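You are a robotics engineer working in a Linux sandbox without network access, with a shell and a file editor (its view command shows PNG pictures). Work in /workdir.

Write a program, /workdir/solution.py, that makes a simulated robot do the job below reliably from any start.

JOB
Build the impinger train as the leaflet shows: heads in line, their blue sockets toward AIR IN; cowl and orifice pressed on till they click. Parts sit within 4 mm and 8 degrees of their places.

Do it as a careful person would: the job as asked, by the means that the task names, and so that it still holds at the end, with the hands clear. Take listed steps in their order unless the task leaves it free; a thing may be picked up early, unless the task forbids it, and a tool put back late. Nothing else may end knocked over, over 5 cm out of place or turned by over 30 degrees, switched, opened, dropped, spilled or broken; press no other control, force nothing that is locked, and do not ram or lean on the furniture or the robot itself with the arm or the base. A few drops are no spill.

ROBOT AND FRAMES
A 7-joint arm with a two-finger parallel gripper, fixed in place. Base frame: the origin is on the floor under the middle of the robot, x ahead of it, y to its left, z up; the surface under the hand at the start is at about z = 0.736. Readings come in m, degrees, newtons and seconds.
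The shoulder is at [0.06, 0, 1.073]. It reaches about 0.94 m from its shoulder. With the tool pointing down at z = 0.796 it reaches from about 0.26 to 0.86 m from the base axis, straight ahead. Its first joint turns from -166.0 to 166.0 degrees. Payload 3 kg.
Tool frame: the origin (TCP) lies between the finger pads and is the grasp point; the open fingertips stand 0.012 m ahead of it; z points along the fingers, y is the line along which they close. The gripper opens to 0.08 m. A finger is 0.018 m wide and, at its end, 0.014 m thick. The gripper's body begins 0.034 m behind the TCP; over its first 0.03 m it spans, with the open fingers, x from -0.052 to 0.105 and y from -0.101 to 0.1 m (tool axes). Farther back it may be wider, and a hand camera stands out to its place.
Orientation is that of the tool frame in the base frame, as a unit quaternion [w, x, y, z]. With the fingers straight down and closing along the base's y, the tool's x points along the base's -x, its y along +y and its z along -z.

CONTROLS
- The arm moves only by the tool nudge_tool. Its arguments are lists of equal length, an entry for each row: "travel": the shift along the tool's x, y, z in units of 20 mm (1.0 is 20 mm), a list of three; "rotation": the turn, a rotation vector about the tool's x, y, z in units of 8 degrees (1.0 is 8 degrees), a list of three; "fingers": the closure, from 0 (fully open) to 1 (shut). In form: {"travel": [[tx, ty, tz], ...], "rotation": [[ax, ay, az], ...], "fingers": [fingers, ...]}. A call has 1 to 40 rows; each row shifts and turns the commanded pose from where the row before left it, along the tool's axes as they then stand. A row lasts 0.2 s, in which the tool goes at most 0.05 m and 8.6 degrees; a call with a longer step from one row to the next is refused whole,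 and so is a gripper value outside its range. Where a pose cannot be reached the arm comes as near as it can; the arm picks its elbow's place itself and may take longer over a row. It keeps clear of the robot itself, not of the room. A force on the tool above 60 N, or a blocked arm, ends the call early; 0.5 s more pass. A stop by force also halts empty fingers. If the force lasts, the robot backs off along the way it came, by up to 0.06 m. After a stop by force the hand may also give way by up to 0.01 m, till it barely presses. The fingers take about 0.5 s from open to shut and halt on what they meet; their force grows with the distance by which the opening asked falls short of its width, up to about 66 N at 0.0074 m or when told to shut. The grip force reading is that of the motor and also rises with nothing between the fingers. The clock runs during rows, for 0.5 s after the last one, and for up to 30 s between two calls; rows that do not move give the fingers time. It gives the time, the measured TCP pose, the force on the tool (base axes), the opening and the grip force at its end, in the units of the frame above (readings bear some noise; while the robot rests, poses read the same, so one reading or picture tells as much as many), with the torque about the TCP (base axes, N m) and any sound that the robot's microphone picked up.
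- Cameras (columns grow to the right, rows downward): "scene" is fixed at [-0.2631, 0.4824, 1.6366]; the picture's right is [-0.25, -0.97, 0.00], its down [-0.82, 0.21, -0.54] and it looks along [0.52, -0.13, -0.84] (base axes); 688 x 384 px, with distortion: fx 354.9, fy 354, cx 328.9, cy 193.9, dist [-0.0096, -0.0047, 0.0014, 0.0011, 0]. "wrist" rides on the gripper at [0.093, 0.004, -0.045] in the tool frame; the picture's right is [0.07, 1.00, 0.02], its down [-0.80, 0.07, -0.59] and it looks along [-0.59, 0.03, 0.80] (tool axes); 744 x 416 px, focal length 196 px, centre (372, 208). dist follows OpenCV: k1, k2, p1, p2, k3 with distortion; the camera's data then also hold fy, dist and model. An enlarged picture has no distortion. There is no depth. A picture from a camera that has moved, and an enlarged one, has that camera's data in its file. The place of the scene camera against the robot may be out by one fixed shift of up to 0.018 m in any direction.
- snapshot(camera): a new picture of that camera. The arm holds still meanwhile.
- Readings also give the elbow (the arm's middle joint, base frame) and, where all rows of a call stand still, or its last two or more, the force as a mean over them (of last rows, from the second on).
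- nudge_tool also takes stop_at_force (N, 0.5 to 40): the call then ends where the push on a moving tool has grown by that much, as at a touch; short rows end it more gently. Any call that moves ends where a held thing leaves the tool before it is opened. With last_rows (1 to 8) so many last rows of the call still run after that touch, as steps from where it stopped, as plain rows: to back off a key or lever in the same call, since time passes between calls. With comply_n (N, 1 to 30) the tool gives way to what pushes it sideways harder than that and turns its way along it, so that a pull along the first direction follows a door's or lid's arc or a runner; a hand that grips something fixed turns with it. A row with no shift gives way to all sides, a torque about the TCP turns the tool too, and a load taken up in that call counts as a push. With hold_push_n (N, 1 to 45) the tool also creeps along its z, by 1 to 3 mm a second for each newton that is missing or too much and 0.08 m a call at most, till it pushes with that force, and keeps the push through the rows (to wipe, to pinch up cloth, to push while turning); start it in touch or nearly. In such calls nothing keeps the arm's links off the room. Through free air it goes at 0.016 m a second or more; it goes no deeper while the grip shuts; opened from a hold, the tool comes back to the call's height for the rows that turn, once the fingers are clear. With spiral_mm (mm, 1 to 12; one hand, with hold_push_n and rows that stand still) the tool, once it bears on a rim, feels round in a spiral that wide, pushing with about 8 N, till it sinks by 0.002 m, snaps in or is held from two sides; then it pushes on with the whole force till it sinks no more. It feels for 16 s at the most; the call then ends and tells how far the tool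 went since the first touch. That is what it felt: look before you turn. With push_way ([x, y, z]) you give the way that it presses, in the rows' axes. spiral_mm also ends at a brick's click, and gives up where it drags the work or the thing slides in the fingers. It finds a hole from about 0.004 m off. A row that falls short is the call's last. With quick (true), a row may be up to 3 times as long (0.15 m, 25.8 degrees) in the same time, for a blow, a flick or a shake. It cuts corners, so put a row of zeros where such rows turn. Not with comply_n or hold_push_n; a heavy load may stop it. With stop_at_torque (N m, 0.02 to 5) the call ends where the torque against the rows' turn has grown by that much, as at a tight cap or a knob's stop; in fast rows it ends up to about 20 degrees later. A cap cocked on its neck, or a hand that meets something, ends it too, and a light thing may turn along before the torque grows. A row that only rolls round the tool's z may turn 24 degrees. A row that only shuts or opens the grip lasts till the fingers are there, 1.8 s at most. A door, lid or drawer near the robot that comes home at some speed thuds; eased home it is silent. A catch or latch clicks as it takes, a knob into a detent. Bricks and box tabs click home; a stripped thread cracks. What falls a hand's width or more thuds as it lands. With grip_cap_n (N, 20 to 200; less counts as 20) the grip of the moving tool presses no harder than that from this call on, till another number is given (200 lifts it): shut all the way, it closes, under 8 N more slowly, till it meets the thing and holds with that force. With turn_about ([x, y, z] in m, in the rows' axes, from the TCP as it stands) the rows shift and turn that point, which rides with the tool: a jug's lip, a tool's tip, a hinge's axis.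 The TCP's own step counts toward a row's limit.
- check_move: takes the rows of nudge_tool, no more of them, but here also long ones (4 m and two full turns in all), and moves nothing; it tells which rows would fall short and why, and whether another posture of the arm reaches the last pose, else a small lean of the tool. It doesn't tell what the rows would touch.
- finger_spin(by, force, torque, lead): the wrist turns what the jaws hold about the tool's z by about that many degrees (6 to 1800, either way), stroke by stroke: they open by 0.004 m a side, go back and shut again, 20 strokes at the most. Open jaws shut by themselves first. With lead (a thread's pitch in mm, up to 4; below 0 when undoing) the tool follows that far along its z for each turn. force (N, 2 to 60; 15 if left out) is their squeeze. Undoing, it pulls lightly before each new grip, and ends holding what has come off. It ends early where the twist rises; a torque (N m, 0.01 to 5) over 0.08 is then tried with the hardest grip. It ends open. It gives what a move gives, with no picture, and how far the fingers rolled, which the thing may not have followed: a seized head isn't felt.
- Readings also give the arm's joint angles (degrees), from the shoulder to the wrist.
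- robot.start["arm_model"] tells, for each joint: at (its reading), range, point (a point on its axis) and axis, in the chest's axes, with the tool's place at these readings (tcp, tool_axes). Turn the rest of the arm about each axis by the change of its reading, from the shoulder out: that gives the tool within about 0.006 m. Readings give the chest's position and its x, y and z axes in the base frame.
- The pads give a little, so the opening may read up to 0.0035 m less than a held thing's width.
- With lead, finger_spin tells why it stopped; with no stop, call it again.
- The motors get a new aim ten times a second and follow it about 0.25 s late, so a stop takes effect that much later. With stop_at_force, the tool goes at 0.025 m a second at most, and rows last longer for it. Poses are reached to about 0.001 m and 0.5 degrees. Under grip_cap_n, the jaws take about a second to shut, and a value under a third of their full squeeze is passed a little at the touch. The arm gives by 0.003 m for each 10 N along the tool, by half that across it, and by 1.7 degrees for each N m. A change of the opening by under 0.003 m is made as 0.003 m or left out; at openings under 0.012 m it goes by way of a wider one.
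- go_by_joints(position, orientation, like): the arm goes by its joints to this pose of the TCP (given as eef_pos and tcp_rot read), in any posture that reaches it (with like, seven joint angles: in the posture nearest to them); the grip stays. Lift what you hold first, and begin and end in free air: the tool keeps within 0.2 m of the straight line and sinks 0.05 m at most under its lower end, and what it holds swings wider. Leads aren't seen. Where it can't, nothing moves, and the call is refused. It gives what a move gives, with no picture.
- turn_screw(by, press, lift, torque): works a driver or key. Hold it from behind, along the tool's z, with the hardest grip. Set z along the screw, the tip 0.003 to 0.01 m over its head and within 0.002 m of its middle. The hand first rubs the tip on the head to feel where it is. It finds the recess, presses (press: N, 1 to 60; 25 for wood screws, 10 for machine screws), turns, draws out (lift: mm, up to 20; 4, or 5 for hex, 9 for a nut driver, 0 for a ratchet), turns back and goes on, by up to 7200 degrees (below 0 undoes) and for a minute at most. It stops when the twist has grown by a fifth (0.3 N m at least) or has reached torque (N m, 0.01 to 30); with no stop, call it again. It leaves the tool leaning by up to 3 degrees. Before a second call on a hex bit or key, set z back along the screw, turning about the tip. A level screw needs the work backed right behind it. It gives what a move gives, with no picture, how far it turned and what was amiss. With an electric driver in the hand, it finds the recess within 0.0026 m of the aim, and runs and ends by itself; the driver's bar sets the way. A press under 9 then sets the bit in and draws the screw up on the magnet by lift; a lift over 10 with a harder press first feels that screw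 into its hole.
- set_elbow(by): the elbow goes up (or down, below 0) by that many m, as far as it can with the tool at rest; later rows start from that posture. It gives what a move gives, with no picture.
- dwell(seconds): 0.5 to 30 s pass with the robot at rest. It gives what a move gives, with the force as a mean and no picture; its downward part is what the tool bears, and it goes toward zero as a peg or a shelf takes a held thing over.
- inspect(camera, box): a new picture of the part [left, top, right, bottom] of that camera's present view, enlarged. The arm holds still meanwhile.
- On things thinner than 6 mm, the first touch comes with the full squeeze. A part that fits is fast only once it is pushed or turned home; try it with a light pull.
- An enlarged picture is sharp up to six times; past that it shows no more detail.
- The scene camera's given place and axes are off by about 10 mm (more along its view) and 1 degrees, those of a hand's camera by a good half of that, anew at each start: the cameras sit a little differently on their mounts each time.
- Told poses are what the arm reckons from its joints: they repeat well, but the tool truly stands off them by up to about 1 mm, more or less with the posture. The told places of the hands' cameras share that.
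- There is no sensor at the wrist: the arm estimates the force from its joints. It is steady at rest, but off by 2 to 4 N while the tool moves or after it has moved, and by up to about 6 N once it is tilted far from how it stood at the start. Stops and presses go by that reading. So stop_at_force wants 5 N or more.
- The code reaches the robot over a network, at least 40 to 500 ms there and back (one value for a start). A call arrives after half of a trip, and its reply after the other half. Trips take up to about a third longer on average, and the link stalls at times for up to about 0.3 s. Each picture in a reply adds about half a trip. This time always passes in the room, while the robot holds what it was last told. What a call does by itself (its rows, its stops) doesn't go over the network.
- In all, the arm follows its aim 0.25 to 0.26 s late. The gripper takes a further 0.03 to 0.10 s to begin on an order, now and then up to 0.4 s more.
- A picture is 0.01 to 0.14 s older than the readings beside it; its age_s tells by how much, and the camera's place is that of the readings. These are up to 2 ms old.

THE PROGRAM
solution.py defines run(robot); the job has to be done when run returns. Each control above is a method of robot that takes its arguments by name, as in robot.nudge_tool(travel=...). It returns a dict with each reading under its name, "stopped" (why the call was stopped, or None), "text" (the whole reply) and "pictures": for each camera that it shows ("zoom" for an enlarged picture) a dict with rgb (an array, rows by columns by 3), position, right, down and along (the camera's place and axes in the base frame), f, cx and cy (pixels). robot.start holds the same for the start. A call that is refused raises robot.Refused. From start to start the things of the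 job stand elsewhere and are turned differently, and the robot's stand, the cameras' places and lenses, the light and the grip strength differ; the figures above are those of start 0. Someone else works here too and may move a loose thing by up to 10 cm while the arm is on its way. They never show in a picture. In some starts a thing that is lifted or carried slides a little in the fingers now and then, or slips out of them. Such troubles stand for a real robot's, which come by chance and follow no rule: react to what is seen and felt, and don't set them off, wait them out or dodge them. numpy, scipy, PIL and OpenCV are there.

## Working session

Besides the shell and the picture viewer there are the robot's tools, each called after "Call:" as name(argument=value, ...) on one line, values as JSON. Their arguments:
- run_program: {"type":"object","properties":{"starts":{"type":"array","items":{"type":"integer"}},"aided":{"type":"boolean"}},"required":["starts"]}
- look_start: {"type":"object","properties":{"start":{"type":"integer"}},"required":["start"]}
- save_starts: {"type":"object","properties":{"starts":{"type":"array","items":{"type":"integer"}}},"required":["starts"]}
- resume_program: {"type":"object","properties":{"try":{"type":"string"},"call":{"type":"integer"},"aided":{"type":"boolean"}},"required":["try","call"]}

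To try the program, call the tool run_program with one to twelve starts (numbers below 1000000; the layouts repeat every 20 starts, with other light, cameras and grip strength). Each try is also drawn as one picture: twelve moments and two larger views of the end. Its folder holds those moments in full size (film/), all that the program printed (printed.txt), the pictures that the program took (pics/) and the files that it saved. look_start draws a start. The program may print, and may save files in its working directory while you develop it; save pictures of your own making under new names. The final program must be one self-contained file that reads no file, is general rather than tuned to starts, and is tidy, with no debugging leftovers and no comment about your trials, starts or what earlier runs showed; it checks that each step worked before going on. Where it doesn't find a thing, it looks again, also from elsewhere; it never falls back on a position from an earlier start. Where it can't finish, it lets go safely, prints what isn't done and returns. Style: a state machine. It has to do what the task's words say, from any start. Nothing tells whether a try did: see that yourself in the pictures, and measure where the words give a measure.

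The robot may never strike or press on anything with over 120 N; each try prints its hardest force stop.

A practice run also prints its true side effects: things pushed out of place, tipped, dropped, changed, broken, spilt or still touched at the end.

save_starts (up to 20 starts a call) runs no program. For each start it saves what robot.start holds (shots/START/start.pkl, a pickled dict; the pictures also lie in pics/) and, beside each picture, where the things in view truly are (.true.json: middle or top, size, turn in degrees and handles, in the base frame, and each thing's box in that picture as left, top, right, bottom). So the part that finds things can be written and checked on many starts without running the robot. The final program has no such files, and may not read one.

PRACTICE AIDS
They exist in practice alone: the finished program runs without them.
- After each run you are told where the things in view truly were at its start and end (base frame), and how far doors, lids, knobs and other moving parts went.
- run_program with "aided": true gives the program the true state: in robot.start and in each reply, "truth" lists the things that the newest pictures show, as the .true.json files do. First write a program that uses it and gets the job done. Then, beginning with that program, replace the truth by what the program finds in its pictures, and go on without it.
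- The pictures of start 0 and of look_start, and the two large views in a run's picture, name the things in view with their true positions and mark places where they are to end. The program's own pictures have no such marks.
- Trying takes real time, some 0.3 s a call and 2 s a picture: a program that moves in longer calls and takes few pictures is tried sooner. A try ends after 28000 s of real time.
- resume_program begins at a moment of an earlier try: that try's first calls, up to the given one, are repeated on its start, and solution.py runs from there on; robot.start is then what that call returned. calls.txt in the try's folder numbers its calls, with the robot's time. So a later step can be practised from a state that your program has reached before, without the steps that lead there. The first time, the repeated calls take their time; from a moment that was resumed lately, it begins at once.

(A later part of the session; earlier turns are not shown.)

Call:
run_program(starts=[58,59,60,61,62,63,64,65,66,67,68,69], aided=false)

```text
start 58: the program ran to its end; ended at 894 s after 502 calls; force stops 0; side effects: none; picture: runs/025_start58/film.png
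truly, at the start (base frame, m): impinger bottle middle [0.406, 0.57, 0.791], turned -45.0 degrees; impinger head middle [0.537, 0.493, 0.815], turned -178.0 degrees; impinger bottle middle [0.385, 0.507, 0.791], turned -47.0 degrees; impinger head middle [0.566, 0.44, 0.815], turned -3.0 degrees; impinger bottle middle [0.445, 0.425, 0.791], turned -115.0 degrees; impinger head middle [0.595, 0.388, 0.815], turned 166.0 degrees; impinger bottle middle [0.397, 0.354, 0.791], turned -57.0 degrees; impinger head middle [0.623, 0.335, 0.815], turned -57.0 degrees; amber link tube middle [0.508, -0.066, 0.771], turned 101.0 degrees; amber link tube middle [0.523, -0.144, 0.771], turned 101.0 degrees; amber link tube middle [0.538, -0.223, 0.771], turned 101.0 degrees; inlet filter cassette middle [0.577, -0.044, 0.772], turned -70.0 degrees; drying tube middle [0.6, -0.16, 0.786], turned -78.0 degrees; inlet cowl middle [0.603, -0.086, 0.776], turned -41.0 degrees; brass orifice middle [0.611, -0.217, 0.77], turned -28.0 degrees
truly, at the end (base frame, m): impinger bottle middle [0.376, 0.209, 0.798], turned -97.0 degrees; impinger head middle [0.376, 0.209, 0.822], turned -38.0 degrees; impinger bottle middle [0.43, 0.166, 0.798], turned -99.0 degrees; impinger head middle [0.43, 0.166, 0.822], turned -38.0 degrees; impinger bottle middle [0.485, 0.125, 0.798], turned -154.0 degrees; impinger head middle [0.485, 0.124, 0.822], turned -37.0 degrees; impinger bottle middle [0.537, 0.083, 0.798], turned -95.0 degrees; impinger head middle [0.537, 0.083, 0.822], turned -38.0 degrees; amber link tube middle [0.403, 0.188, 0.893], turned 141.0 degrees; amber link tube middle [0.458, 0.145, 0.893], turned 143.0 degrees; amber link tube middle [0.511, 0.104, 0.893], turned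 141.0 degrees; inlet filter cassette middle [0.366, 0.216, 0.893], turned 56.0 degrees; drying tube middle [0.547, 0.075, 0.907], turned -62.0 degrees; inlet cowl middle [0.366, 0.216, 0.926], turned -35.0 degrees; brass orifice middle [0.547, 0.075, 0.955], turned 10.0 degrees; cooling block middle [0.457, 0.146, 0.764], turned -38.0 degrees
The impinger train is built.
again: [('verify', 14, 2)]

start 59: the program ran to its end; ended at 939 s after 493 calls; force stops 0; side effects: none; picture: runs/025_start59/film.png
truly, at the start (base frame, m): impinger bottle middle [0.391, 0.588, 0.779], turned -103.0 degrees; impinger head middle [0.539, 0.584, 0.803], turned 3.0 degrees; impinger bottle middle [0.379, 0.419, 0.779], turned -106.0 degrees; impinger head middle [0.546, 0.525, 0.803], turned -17.0 degrees; impinger bottle middle [0.343, 0.335, 0.779], turned -98.0 degrees; impinger head middle [0.553, 0.466, 0.803], turned -77.0 degrees; impinger bottle middle [0.391, 0.238, 0.779], turned -50.0 degrees; impinger head middle [0.56, 0.406, 0.803], turned 63.0 degrees; amber link tube middle [0.496, -0.157, 0.76], turned 130.0 degrees; amber link tube middle [0.547, -0.219, 0.76], turned -49.0 degrees; amber link tube middle [0.597, -0.28, 0.76], turned 130.0 degrees; inlet filter cassette middle [0.546, -0.106, 0.76], turned -76.0 degrees; drying tube middle [0.621, -0.196, 0.774], turned 119.0 degrees; inlet cowl middle [0.562, -0.155, 0.764], turned -79.0 degrees; brass orifice middle [0.657, -0.241, 0.758], turned -132.0 degrees; impinger head stand middle [0.55, 0.495, 0.779], turned -83.0 degrees
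truly, at the end (base frame, m): impinger bottle middle [0.53, 0.225, 0.786], turned -125.0 degrees; impinger head middle [0.53, 0.225, 0.81], turned -66.0 degrees; impinger bottle middle [0.557, 0.162, 0.786], turned -113.0 degrees; impinger head middle [0.557, 0.162, 0.81], turned -68.0 degrees; impinger bottle middle [0.582, 0.1, 0.786], turned -166.0 degrees; impinger head middle [0.583, 0.099, 0.81], turned -67.0 degrees; impinger bottle middle [0.608, 0.038, 0.786], turned -88.0 degrees; impinger head middle [0.609, 0.038, 0.81], turned -66.0 degrees; amber link tube middle [0.544, 0.193, 0.88], turned -66.0 degrees; amber link tube middle [0.57, 0.131, 0.88], turned 112.0 degrees; amber link tube middle [0.596, 0.069, 0.88], turned 113.0 degrees; inlet filter cassette middle [0.525, 0.236, 0.88], turned -98.0 degrees; drying tube middle [0.614, 0.025, 0.894], turned 141.0 degrees; inlet cowl middle [0.525, 0.236, 0.912], turned 2.0 degrees; brass orifice middle [0.614, 0.025, 0.941], turned -113.0 degrees; cooling block middle [0.569, 0.131, 0.752], turned -67.0 degrees
The impinger train is built.
again: []

start 60: the program ran to its end; ended at 935 s after 566 calls; force stops 0; side effects: none; picture: runs/025_start60/film.png
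truly, at the start (base frame, m): impinger bottle middle [0.035, 0.638, 0.785], turned -21.0 degrees; impinger head middle [0.163, 0.722, 0.81], turned -55.0 degrees; impinger bottle middle [0.108, 0.609, 0.785], turned -69.0 degrees; impinger head middle [0.208, 0.68, 0.81], turned -141.0 degrees; impinger bottle middle [0.158, 0.495, 0.785], turned -7.0 degrees; impinger head middle [0.253, 0.638, 0.81], turned -100.0 degrees; impinger bottle middle [0.19, 0.391, 0.785], turned -22.0 degrees; impinger head middle [0.298, 0.596, 0.81], turned -44.0 degrees; amber link tube middle [0.462, 0.135, 0.765], turned 111.0 degrees; amber link tube middle [0.491, 0.059, 0.765], turned 111.0 degrees; amber link tube middle [0.52, -0.018, 0.765], turned 111.0 degrees; inlet filter cassette middle [0.527, 0.169, 0.765], turned 2.0 degrees; drying tube middle [0.571, 0.057, 0.78], turned 112.0 degrees; inlet cowl middle [0.527, 0.1, 0.77], turned 146.0 degrees; brass orifice middle [0.592, 0.001, 0.763], turned -156.0 degrees; cooling block middle [0.325, 0.363, 0.758], turned -95.0 degrees
truly, at the end (base frame, m): impinger bottle middle [0.334, 0.467, 0.792], turned -55.0 degrees; impinger head middle [0.334, 0.466, 0.817], turned -95.0 degrees; impinger bottle middle [0.328, 0.398, 0.792], turned -88.0 degrees; impinger head middle [0.329, 0.398, 0.817], turned -95.0 degrees; impinger bottle middle [0.322, 0.329, 0.792], turned -43.0 degrees; impinger head middle [0.323, 0.329, 0.817], turned -95.0 degrees; impinger bottle middle [0.316, 0.26, 0.792], turned -43.0 degrees; impinger head middle [0.317, 0.26, 0.817], turned -95.0 degrees; amber link tube middle [0.331, 0.432, 0.889], turned 87.0 degrees; amber link tube middle [0.326, 0.363, 0.889], turned -96.0 degrees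; amber link tube middle [0.32, 0.294, 0.889], turned -95.0 degrees; inlet filter cassette middle [0.334, 0.479, 0.889], turned 42.0 degrees; drying tube middle [0.316, 0.247, 0.904], turned 152.0 degrees; inlet cowl middle [0.334, 0.479, 0.923], turned -140.0 degrees; brass orifice middle [0.316, 0.247, 0.952], turned -110.0 degrees; cooling block middle [0.325, 0.363, 0.758], turned -95.0 degrees
The impinger train is built.
again: [('approach', 6, 2), ('pick', 6, 2), ('lift', 6, 2), ('choose', 6, 2), ('approach', 13, 3), ('choose', 13, 2), ('approach', 14, 2), ('choose', 14, 2)]

start 61: the program ran to its end; ended at 838 s after 489 calls; force stops 0; side effects: none; picture: runs/025_start61/film.png
truly, at the start (base frame, m): impinger bottle middle [0.355, 0.422, 0.783], turned -83.0 degrees; impinger head middle [0.613, 0.525, 0.809], turned -63.0 degrees; impinger bottle middle [0.432, 0.428, 0.783], turned -108.0 degrees; impinger head middle [0.603, 0.461, 0.809], turned -127.0 degrees; impinger bottle middle [0.345, 0.358, 0.783], turned -48.0 degrees; impinger head middle [0.594, 0.396, 0.809], turned -124.0 degrees; impinger bottle middle [0.441, 0.333, 0.783], turned -66.0 degrees; impinger head middle [0.584, 0.332, 0.809], turned 23.0 degrees; amber link tube middle [0.402, -0.197, 0.762], turned 116.0 degrees; amber link tube middle [0.44, -0.275, 0.762], turned 116.0 degrees; amber link tube middle [0.478, -0.352, 0.762], turned 116.0 degrees; inlet filter cassette middle [0.468, -0.155, 0.762], turned -131.0 degrees; drying tube middle [0.524, -0.269, 0.777], turned 143.0 degrees; inlet cowl middle [0.491, -0.226, 0.767], turned -172.0 degrees
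truly, at the end (base frame, m): impinger bottle middle [0.412, 0.137, 0.791], turned -123.0 degrees; impinger head middle [0.411, 0.136, 0.817], turned -42.0 degrees; impinger bottle middle [0.467, 0.088, 0.791], turned -148.0 degrees; impinger head middle [0.467, 0.088, 0.817], turned -41.0 degrees; impinger bottle middle [0.522, 0.04, 0.791], turned -88.0 degrees; impinger head middle [0.522, 0.039, 0.817], turned -41.0 degrees; impinger bottle middle [0.578, -0.008, 0.791], turned -107.0 degrees; impinger head middle [0.578, -0.008, 0.817], turned -41.0 degrees; amber link tube middle [0.439, 0.112, 0.893], turned 139.0 degrees; amber link tube middle [0.494, 0.064, 0.893], turned 138.0 degrees; amber link tube middle [0.55, 0.016, 0.893], turned 140.0 degrees; inlet filter cassette middle [0.401, 0.145, 0.893], turned -143.0 degrees; drying tube middle [0.589, -0.017, 0.908], turned 175.0 degrees; inlet cowl middle [0.401, 0.145, 0.928], turned -138.0 degrees; brass orifice middle [0.589, -0.017, 0.959], turned 95.0 degrees; cooling block middle [0.494, 0.064, 0.754], turned -41.0 degrees
The impinger train is built.
again: []

start 62: the program ran to its end; ended at 840 s after 535 calls; force stops 0; side effects: none; picture: runs/025_start62/film.png
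truly, at the start (base frame, m): impinger bottle middle [0.254, 0.622, 0.792], turned -58.0 degrees; impinger head middle [0.25, 0.821, 0.816], turned 107.0 degrees; impinger bottle middle [0.299, 0.547, 0.792], turned -31.0 degrees; impinger head middle [0.275, 0.766, 0.816], turned 37.0 degrees; impinger bottle middle [0.202, 0.4, 0.792], turned -20.0 degrees; impinger head middle [0.3, 0.711, 0.816], turned -76.0 degrees; impinger bottle middle [0.21, 0.543, 0.792], turned -6.0 degrees; impinger head middle [0.325, 0.656, 0.816], turned 111.0 degrees; amber link tube middle [0.498, 0.149, 0.772], turned 131.0 degrees; amber link tube middle [0.551, 0.088, 0.772], turned 131.0 degrees; amber link tube middle [0.603, 0.027, 0.772], turned 131.0 degrees; inlet filter cassette middle [0.548, 0.203, 0.773], turned -13.0 degrees; drying tube middle [0.625, 0.113, 0.787], turned -101.0 degrees; inlet cowl middle [0.584, 0.146, 0.777], turned 61.0 degrees; brass orifice middle [0.664, 0.069, 0.771], turned 124.0 degrees; cooling block middle [0.396, 0.348, 0.765], turned -36.0 degrees
truly, at the end (base frame, m): impinger bottle middle [0.313, 0.408, 0.799], turned -4.0 degrees; impinger head middle [0.313, 0.408, 0.823], turned -35.0 degrees; impinger bottle middle [0.423, 0.328, 0.799], turned -22.0 degrees; impinger head middle [0.367, 0.369, 0.823], turned -37.0 degrees; impinger bottle middle [0.479, 0.288, 0.799], turned -56.0 degrees; impinger head middle [0.423, 0.329, 0.823], turned -37.0 degrees; impinger bottle middle [0.368, 0.368, 0.799], turned -13.0 degrees; impinger head middle [0.479, 0.288, 0.823], turned -36.0 degrees; amber link tube middle [0.34, 0.389, 0.894], turned -36.0 degrees; amber link tube middle [0.395, 0.349, 0.894], turned -34.0 degrees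; amber link tube middle [0.451, 0.308, 0.894], turned 144.0 degrees; inlet filter cassette middle [0.302, 0.415, 0.894], turned -4.0 degrees; drying tube middle [0.49, 0.28, 0.909], turned -75.0 degrees; inlet cowl middle [0.302, 0.415, 0.927], turned 130.0 degrees; brass orifice middle [0.49, 0.28, 0.956], turned 142.0 degrees; leaflet middle [0.643, 0.45, 0.88], turned -49.0 degrees
The impinger train is built.
again: [('survey', None, 2), ('take_stock', None, 2), ('approach', 7, 2), ('pick', 7, 2), ('lift', 7, 2), ('carry', 7, 2), ('align', 7, 2), ('insert', 7, 2), ('press', 7, 2), ('release', 7, 2), ('verify', 7, 2), ('choose', 7, 2)]

start 63: the program ran to its end; ended at 742 s after 467 calls; force stops 0; side effects: none; picture: runs/025_start63/film.png
truly, at the start (base frame, m): impinger bottle middle [0.306, 0.485, 0.784], turned -72.0 degrees; impinger head middle [0.604, 0.466, 0.807], turned 120.0 degrees; impinger bottle middle [0.353, 0.303, 0.784], turned -77.0 degrees; impinger head middle [0.617, 0.409, 0.807], turned 142.0 degrees; impinger bottle middle [0.494, 0.371, 0.784], turned -101.0 degrees; impinger head middle [0.63, 0.351, 0.807], turned -162.0 degrees; impinger bottle middle [0.416, 0.237, 0.784], turned -90.0 degrees; impinger head middle [0.643, 0.294, 0.807], turned -76.0 degrees; amber link tube middle [0.506, -0.06, 0.764], turned 105.0 degrees; amber link tube middle [0.527, -0.135, 0.764], turned -76.0 degrees; amber link tube middle [0.547, -0.211, 0.764], turned 105.0 degrees; inlet filter cassette middle [0.571, -0.034, 0.765], turned 18.0 degrees; drying tube middle [0.602, -0.145, 0.778], turned 102.0 degrees; inlet cowl middle [0.595, -0.103, 0.769], turned 7.0 degrees; brass orifice middle [0.617, -0.2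, 0.763], turned -133.0 degrees; cooling block middle [0.523, 0.192, 0.757], turned -76.0 degrees
truly, at the end (base frame, m): impinger bottle middle [0.498, 0.288, 0.79], turned -87.0 degrees; impinger head middle [0.498, 0.287, 0.814], turned -75.0 degrees; impinger bottle middle [0.515, 0.224, 0.79], turned -92.0 degrees; impinger head middle [0.515, 0.223, 0.814], turned -75.0 degrees; impinger bottle middle [0.532, 0.159, 0.79], turned -86.0 degrees; impinger head middle [0.532, 0.159, 0.814], turned -76.0 degrees; impinger bottle middle [0.547, 0.095, 0.79], turned -106.0 degrees; impinger head middle [0.548, 0.096, 0.814], turned -76.0 degrees; amber link tube middle [0.506, 0.255, 0.883], turned -76.0 degrees; amber link tube middle [0.523, 0.191, 0.883], turned 105.0 degrees; amber link tube middle [0.54, 0.127, 0.883], turned -75.0 degrees; inlet filter cassette middle [0.494, 0.3, 0.883], turned 122.0 degrees; drying tube middle [0.55, 0.084, 0.896], turned 132.0 degrees; inlet cowl middle [0.494, 0.3, 0.915], turned 68.0 degrees; brass orifice middle [0.55, 0.084, 0.942], turned -106.0 degrees; cooling block middle [0.523, 0.192, 0.757], turned -76.0 degrees
The impinger train is built.
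again: []

start 64: the program ran to its end; ended at 758 s after 496 calls; force stops 0; side effects: none; picture: runs/025_start64/film.png
truly, at the start (base frame, m): impinger bottle middle [0.303, 0.403, 0.789], turned -76.0 degrees; impinger head middle [0.481, 0.579, 0.811], turned 121.0 degrees; impinger bottle middle [0.279, 0.506, 0.789], turned -85.0 degrees; impinger head middle [0.487, 0.523, 0.811], turned -169.0 degrees; impinger bottle middle [0.324, 0.358, 0.789], turned -63.0 degrees; impinger head middle [0.492, 0.467, 0.811], turned 27.0 degrees; impinger bottle middle [0.42, 0.385, 0.789], turned -52.0 degrees; impinger head middle [0.497, 0.411, 0.811], turned 76.0 degrees; amber link tube middle [0.607, -0.061, 0.77], turned 104.0 degrees; amber link tube middle [0.625, -0.133, 0.77], turned 104.0 degrees; amber link tube middle [0.643, -0.206, 0.77], turned 104.0 degrees; inlet filter cassette middle [0.671, -0.037, 0.77], turned -33.0 degrees; drying tube middle [0.697, -0.145, 0.784], turned -112.0 degrees; inlet cowl middle [0.681, -0.104, 0.775], turned 91.0 degrees; brass orifice middle [0.71, -0.197, 0.769], turned 158.0 degrees; fittings holder middle [0.658, -0.125, 0.752], turned -76.0 degrees
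truly, at the end (base frame, m): impinger bottle middle [0.493, 0.148, 0.795], turned -87.0 degrees; impinger head middle [0.471, 0.208, 0.818], turned -71.0 degrees; impinger bottle middle [0.472, 0.208, 0.795], turned -111.0 degrees; impinger head middle [0.493, 0.148, 0.818], turned -71.0 degrees; impinger bottle middle [0.514, 0.088, 0.795], turned -85.0 degrees; impinger head middle [0.514, 0.088, 0.818], turned -71.0 degrees; impinger bottle middle [0.533, 0.028, 0.795], turned -63.0 degrees; impinger head middle [0.534, 0.028, 0.818], turned -71.0 degrees; amber link tube middle [0.482, 0.178, 0.884], turned 111.0 degrees; amber link tube middle [0.504, 0.118, 0.884], turned -71.0 degrees; amber link tube middle [0.524, 0.058, 0.884], turned 107.0 degrees; inlet filter cassette middle [0.467, 0.219, 0.884], turned 46.0 degrees; drying tube middle [0.538, 0.017, 0.897], turned -123.0 degrees; inlet cowl middle [0.467, 0.219, 0.914], turned 155.0 degrees; brass orifice middle [0.538, 0.017, 0.941], turned 169.0 degrees; cooling block middle [0.503, 0.118, 0.763], turned -71.0 degrees
The impinger train is built.
again: []

start 65: the program ran to its end; ended at 810 s after 493 calls; force stops 0; side effects: none; picture: runs/025_start65/film.png
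truly, at the start (base frame, m): impinger bottle middle [0.477, 0.539, 0.796], turned -93.0 degrees; impinger head middle [0.629, 0.489, 0.821], turned 28.0 degrees; impinger bottle middle [0.352, 0.407, 0.796], turned -66.0 degrees; impinger head middle [0.62, 0.428, 0.821], turned 107.0 degrees; impinger bottle middle [0.507, 0.358, 0.796], turned -126.0 degrees; impinger head middle [0.611, 0.366, 0.821], turned 93.0 degrees; impinger bottle middle [0.422, 0.219, 0.796], turned -45.0 degrees; impinger head middle [0.602, 0.305, 0.821], turned -174.0 degrees; amber link tube middle [0.553, -0.171, 0.776], turned 100.0 degrees; amber link tube middle [0.568, -0.252, 0.776], turned 100.0 degrees; amber link tube middle [0.583, -0.334, 0.776], turned 100.0 degrees; inlet filter cassette middle [0.625, -0.149, 0.776], turned -34.0 degrees; drying tube middle [0.647, -0.269, 0.791], turned -179.0 degrees; inlet cowl middle [0.638, -0.219, 0.781], turned -13.0 degrees; brass orifice middle [0.658, -0.328, 0.774], turned -133.0 degrees; fittings holder middle [0.605, -0.245, 0.756], turned -80.0 degrees
truly, at the end (base frame, m): impinger bottle middle [0.537, 0.207, 0.804], turned -118.0 degrees; impinger head middle [0.538, 0.208, 0.828], turned -116.0 degrees; impinger bottle middle [0.508, 0.144, 0.804], turned -107.0 degrees; impinger head middle [0.508, 0.145, 0.828], turned -115.0 degrees; impinger bottle middle [0.477, 0.08, 0.804], turned -107.0 degrees; impinger head middle [0.477, 0.08, 0.828], turned -116.0 degrees; impinger bottle middle [0.447, 0.016, 0.804], turned -70.0 degrees; impinger head middle [0.447, 0.015, 0.828], turned -116.0 degrees; amber link tube middle [0.523, 0.176, 0.901], turned -116.0 degrees; amber link tube middle [0.493, 0.112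, 0.901], turned -116.0 degrees; amber link tube middle [0.463, 0.047, 0.901], turned -114.0 degrees; inlet filter cassette middle [0.543, 0.22, 0.902], turned 30.0 degrees; drying tube middle [0.442, 0.003, 0.916], turned -159.0 degrees; inlet cowl middle [0.543, 0.22, 0.935], turned 36.0 degrees; brass orifice middle [0.442, 0.003, 0.965], turned -100.0 degrees; cooling block middle [0.492, 0.112, 0.768], turned -115.0 degrees
The impinger train is built.
again: [('approach', 5, 2), ('pick', 5, 2), ('lift', 5, 2), ('carry', 5, 2), ('align', 5, 2), ('insert', 5, 2), ('press', 5, 2), ('release', 5, 2), ('verify', 5, 2), ('choose', 5, 2)]

start 66: the program ran to its end; ended at 1026 s after 506 calls; force stops 0; side effects: none; picture: runs/025_start66/film.png
truly, at the start (base frame, m): impinger bottle middle [0.319, 0.445, 0.791], turned -59.0 degrees; impinger head middle [0.538, 0.49, 0.814], turned -87.0 degrees; impinger bottle middle [0.413, 0.354, 0.791], turned -80.0 degrees; impinger head middle [0.571, 0.44, 0.814], turned 15.0 degrees; impinger bottle middle [0.441, 0.215, 0.791], turned -114.0 degrees; impinger head middle [0.603, 0.391, 0.814], turned -51.0 degrees; impinger bottle middle [0.384, 0.257, 0.791], turned -98.0 degrees; impinger head middle [0.635, 0.341, 0.814], turned 172.0 degrees; amber link tube middle [0.545, -0.101, 0.772], turned 81.0 degrees; amber link tube middle [0.533, -0.178, 0.772], turned 81.0 degrees; amber link tube middle [0.521, -0.256, 0.772], turned 81.0 degrees; inlet filter cassette middle [0.616, -0.104, 0.772], turned -102.0 degrees; drying tube middle [0.598, -0.218, 0.785], turned 22.0 degrees; inlet cowl middle [0.607, -0.172, 0.776], turned 81.0 degrees; brass orifice middle [0.59, -0.275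, 0.77], turned -105.0 degrees
truly, at the end (base frame, m): impinger bottle middle [0.53, 0.243, 0.798], turned -96.0 degrees; impinger head middle [0.53, 0.243, 0.821], turned -96.0 degrees; impinger bottle middle [0.523, 0.177, 0.798], turned -103.0 degrees; impinger head middle [0.522, 0.177, 0.821], turned -97.0 degrees; impinger bottle middle [0.508, 0.044, 0.798], turned -121.0 degrees; impinger head middle [0.516, 0.111, 0.821], turned -97.0 degrees; impinger bottle middle [0.516, 0.11, 0.798], turned -120.0 degrees; impinger head middle [0.509, 0.044, 0.821], turned -96.0 degrees; amber link tube middle [0.526, 0.21, 0.89], turned 84.0 degrees; amber link tube middle [0.52, 0.144, 0.89], turned -95.0 degrees; amber link tube middle [0.512, 0.077, 0.89], turned -96.0 degrees; inlet filter cassette middle [0.531, 0.257, 0.891], turned -33.0 degrees; drying tube middle [0.508, 0.031, 0.904], turned 42.0 degrees; inlet cowl middle [0.531, 0.257, 0.923], turned 118.0 degrees; brass orifice middle [0.508, 0.031, 0.951], turned -67.0 degrees; cooling block middle [0.519, 0.144, 0.764], turned -96.0 degrees
The impinger train is built.
again: [('approach', 13, 2), ('pick', 13, 2), ('lift', 13, 2), ('carry', 13, 2), ('choose', 13, 2)]

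start 67: the program ran to its end; ended at 906 s after 474 calls; force stops 0; side effects: none; picture: runs/025_start67/film.png
truly, at the start (base frame, m): impinger bottle middle [0.167, 0.556, 0.787], turned -73.0 degrees; impinger head middle [0.286, 0.694, 0.813], turned -171.0 degrees; impinger bottle middle [0.213, 0.614, 0.787], turned -74.0 degrees; impinger head middle [0.336, 0.654, 0.813], turned -42.0 degrees; impinger bottle middle [0.215, 0.394, 0.787], turned -47.0 degrees; impinger head middle [0.385, 0.615, 0.813], turned 141.0 degrees; impinger bottle middle [0.286, 0.495, 0.787], turned -54.0 degrees; impinger head middle [0.435, 0.575, 0.813], turned 10.0 degrees; amber link tube middle [0.566, 0.067, 0.766], turned 146.0 degrees; amber link tube middle [0.636, 0.02, 0.766], turned 146.0 degrees; amber link tube middle [0.707, -0.027, 0.766], turned 146.0 degrees; inlet filter cassette middle [0.601, 0.135, 0.767], turned -133.0 degrees; drying tube middle [0.705, 0.066, 0.781], turned 30.0 degrees; inlet cowl middle [0.655, 0.092, 0.771], turned 159.0 degrees; brass orifice middle [0.756, 0.032, 0.764], turned -48.0 degrees; cooling block middle [0.407, 0.313, 0.759], turned -19.0 degrees
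truly, at the end (base frame, m): impinger bottle middle [0.374, 0.324, 0.795], turned -123.0 degrees; impinger head middle [0.306, 0.349, 0.82], turned -20.0 degrees; impinger bottle middle [0.306, 0.349, 0.795], turned -109.0 degrees; impinger head middle [0.374, 0.324, 0.82], turned -19.0 degrees; impinger bottle middle [0.509, 0.277, 0.795], turned -82.0 degrees; impinger head middle [0.441, 0.302, 0.82], turned -17.0 degrees; impinger bottle middle [0.442, 0.302, 0.795], turned -89.0 degrees; impinger head middle [0.509, 0.277, 0.82], turned -19.0 degrees; amber link tube middle [0.34, 0.337, 0.894], turned 159.0 degrees; amber link tube middle [0.408, 0.313, 0.894], turned 162.0 degrees; amber link tube middle [0.475, 0.29, 0.894], turned 159.0 degrees; inlet filter cassette middle [0.292, 0.354, 0.894], turned -152.0 degrees; drying tube middle [0.521, 0.273, 0.909], turned 58.0 degrees; inlet cowl middle [0.292, 0.354, 0.929], turned 167.0 degrees; brass orifice middle [0.522, 0.273, 0.959], turned -19.0 degrees; cooling block middle [0.407, 0.313, 0.759], turned -19.0 degrees
The impinger train is built.
again: []

start 68: the program ran to its end; ended at 1384 s after 715 calls; force stops 0; side effects: imp filter on the floor; picture: runs/025_start68/film.png
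truly, at the start (base frame, m): impinger bottle middle [0.336, 0.568, 0.796], turned -116.0 degrees; impinger head middle [0.465, 0.573, 0.819], turned 104.0 degrees; impinger bottle middle [0.328, 0.444, 0.796], turned -90.0 degrees; impinger head middle [0.501, 0.526, 0.819], turned -14.0 degrees; impinger bottle middle [0.338, 0.36, 0.796], turned -114.0 degrees; impinger head middle [0.537, 0.48, 0.819], turned -98.0 degrees; impinger bottle middle [0.37, 0.255, 0.796], turned -58.0 degrees; impinger head middle [0.573, 0.433, 0.819], turned -151.0 degrees; amber link tube middle [0.469, -0.053, 0.776], turned 88.0 degrees; amber link tube middle [0.466, -0.131, 0.776], turned 88.0 degrees; amber link tube middle [0.463, -0.21, 0.776], turned 88.0 degrees; inlet filter cassette middle [0.54, -0.049, 0.777], turned -4.0 degrees; drying tube middle [0.535, -0.164, 0.79], turned -89.0 degrees; inlet cowl middle [0.524, -0.128, 0.781], turned 55.0 degrees; brass orifice middle [0.533, -0.22, 0.775], turned -28.0 degrees; cooling block middle [0.525, 0.151, 0.769], turned -65.0 degrees
truly, at the end (base frame, m): impinger bottle middle [0.483, 0.241, 0.803], turned -150.0 degrees; impinger head middle [0.482, 0.241, 0.826], turned -64.0 degrees; impinger bottle middle [0.512, 0.181, 0.803], turned -96.0 degrees; impinger head middle [0.512, 0.181, 0.826], turned -65.0 degrees; impinger bottle middle [0.54, 0.121, 0.803], turned -117.0 degrees; impinger head middle [0.54, 0.12, 0.826], turned -63.0 degrees; impinger bottle middle [0.569, 0.061, 0.803], turned -91.0 degrees; impinger head middle [0.569, 0.06, 0.826], turned -64.0 degrees; amber link tube middle [0.497, 0.211, 0.895], turned 116.0 degrees; amber link tube middle [0.526, 0.151, 0.895], turned -65.0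 degrees; amber link tube middle [0.555, 0.09, 0.895], turned 115.0 degrees; drying tube middle [0.575, 0.049, 0.909], turned -62.0 degrees; inlet cowl middle [0.524, -0.128, 0.781], turned 55.0 degrees; brass orifice middle [0.533, -0.22, 0.775], turned -28.0 degrees
Not done: cassette, cowl, orifice. The step 'approach' kept failing.
again: [('approach', 12, 13), ('survey', 12, 12), ('take_stock', 12, 12), ('choose', 12, 12)]

start 69: the program ran to its end; ended at 1010 s after 574 calls; force stops 0; side effects: imp bend on the floor; picture: runs/025_start69/film.png
truly, at the start (base frame, m): impinger bottle middle [0.026, 0.66, 0.789], turned -84.0 degrees; impinger head middle [0.153, 0.796, 0.814], turned -36.0 degrees; impinger bottle middle [0.091, 0.492, 0.789], turned -26.0 degrees; impinger head middle [0.183, 0.739, 0.814], turned 133.0 degrees; impinger bottle middle [0.16, 0.459, 0.789], turned -55.0 degrees; impinger head middle [0.213, 0.681, 0.814], turned -176.0 degrees; impinger bottle middle [0.161, 0.575, 0.789], turned -18.0 degrees; impinger head middle [0.244, 0.624, 0.814], turned -71.0 degrees; amber link tube middle [0.419, 0.147, 0.767], turned 158.0 degrees; amber link tube middle [0.499, 0.115, 0.767], turned 158.0 degrees; amber link tube middle [0.579, 0.082, 0.767], turned -23.0 degrees; inlet filter cassette middle [0.44, 0.222, 0.767], turned -21.0 degrees; drying tube middle [0.558, 0.175, 0.783], turned -5.0 degrees; inlet cowl middle [0.493, 0.213, 0.772], turned -158.0 degrees; brass orifice middle [0.616, 0.151, 0.765], turned -136.0 degrees; fittings holder middle [0.514, 0.151, 0.746], turned -22.0 degrees
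truly, at the end (base frame, m): impinger bottle middle [0.274, 0.374, 0.796], turned -116.0 degrees; impinger head middle [0.271, 0.176, 0.747], turned -25.0 degrees; impinger bottle middle [0.345, 0.39, 0.796], turned -59.0 degrees; impinger head middle [0.345, 0.39, 0.822], turned 12.0 degrees; impinger bottle middle [0.489, 0.42, 0.796], turned -88.0 degrees; impinger head middle [0.417, 0.406, 0.822], turned 12.0 degrees; impinger bottle middle [0.417, 0.406, 0.796], turned -20.0 degrees; impinger head middle [0.49, 0.42, 0.822], turned 12.0 degrees; amber link tube middle [0.504, -0.506, 0.001], turned 159.0 degrees; amber link tube middle [0.381, 0.398, 0.898], turned -167.0 degrees; amber link tube middle [0.454, 0.413, 0.898], turned -170.0 degrees; inlet filter cassette middle [0.441, 0.223, 0.767], turned -27.0 degrees; drying tube middle [0.504, 0.423, 0.913], turned 23.0 degrees; inlet cowl middle [0.494, 0.213, 0.772], turned -158.0 degrees; brass orifice middle [0.617, 0.151, 0.765], turned -136.0 degrees; fittings holder middle [0.514, 0.151, 0.746], turned -22.0 degrees
Not done: cassette, cowl, orifice. The step 'carry' kept failing.
again: [('approach', 5, 3), ('survey', 5, 2), ('take_stock', 5, 2), ('choose', 5, 3), ('carry', 12, 13), ('align', 12, 12), ('insert', 12, 12)]
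```

```bash
cd /workdir && ls runs/025* && wc -l dev/p*.py
```

```text
runs/025_start58:
calls.txt
ev.pkl
film
film.png
log.txt
pics
printed.txt
solution.py

runs/025_start59:
calls.txt
ev.pkl
film
film.png
log.txt
pics
printed.txt
solution.py

runs/025_start60:
calls.txt
ev.pkl
film
film.png
log.txt
pics
printed.txt
solution.py

runs/025_start61:
calls.txt
ev.pkl
film
film.png
log.txt
pics
printed.txt
solution.py

runs/025_start62:
calls.txt
ev.pkl
film
film.png
log.txt
pics
printed.txt
solution.py

runs/025_start63:
calls.txt
ev.pkl
film
film.png
log.txt
pics
printed.txt
solution.py

runs/025_start64:
calls.txt
ev.pkl
film
film.png
log.txt
pics
printed.txt
solution.py

runs/025_start65:
calls.txt
ev.pkl
film
film.png
log.txt
pics
printed.txt
solution.py

runs/025_start66:
calls.txt
ev.pkl
film
film.png
log.txt
pics
printed.txt
solution.py

runs/025_start67:
calls.txt
ev.pkl
film
film.png
log.txt
pics
printed.txt
solution.py

runs/025_start68:
calls.txt
ev.pkl
film
film.png
log.txt
pics
printed.txt
solution.py

runs/025_start69:
calls.txt
ev.pkl
film
film.png
log.txt
pics
printed.txt
solution.py
  118 dev/p1_geom.py
  122 dev/p2_view.py
  156 dev/p3_shapes.py
  231 dev/p4_fit.py
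  203 dev/p5_arm.py
   79 dev/p6_kit.py
  211 dev/p7_bench.py
  633 dev/p8_job.py
 1753 total
```

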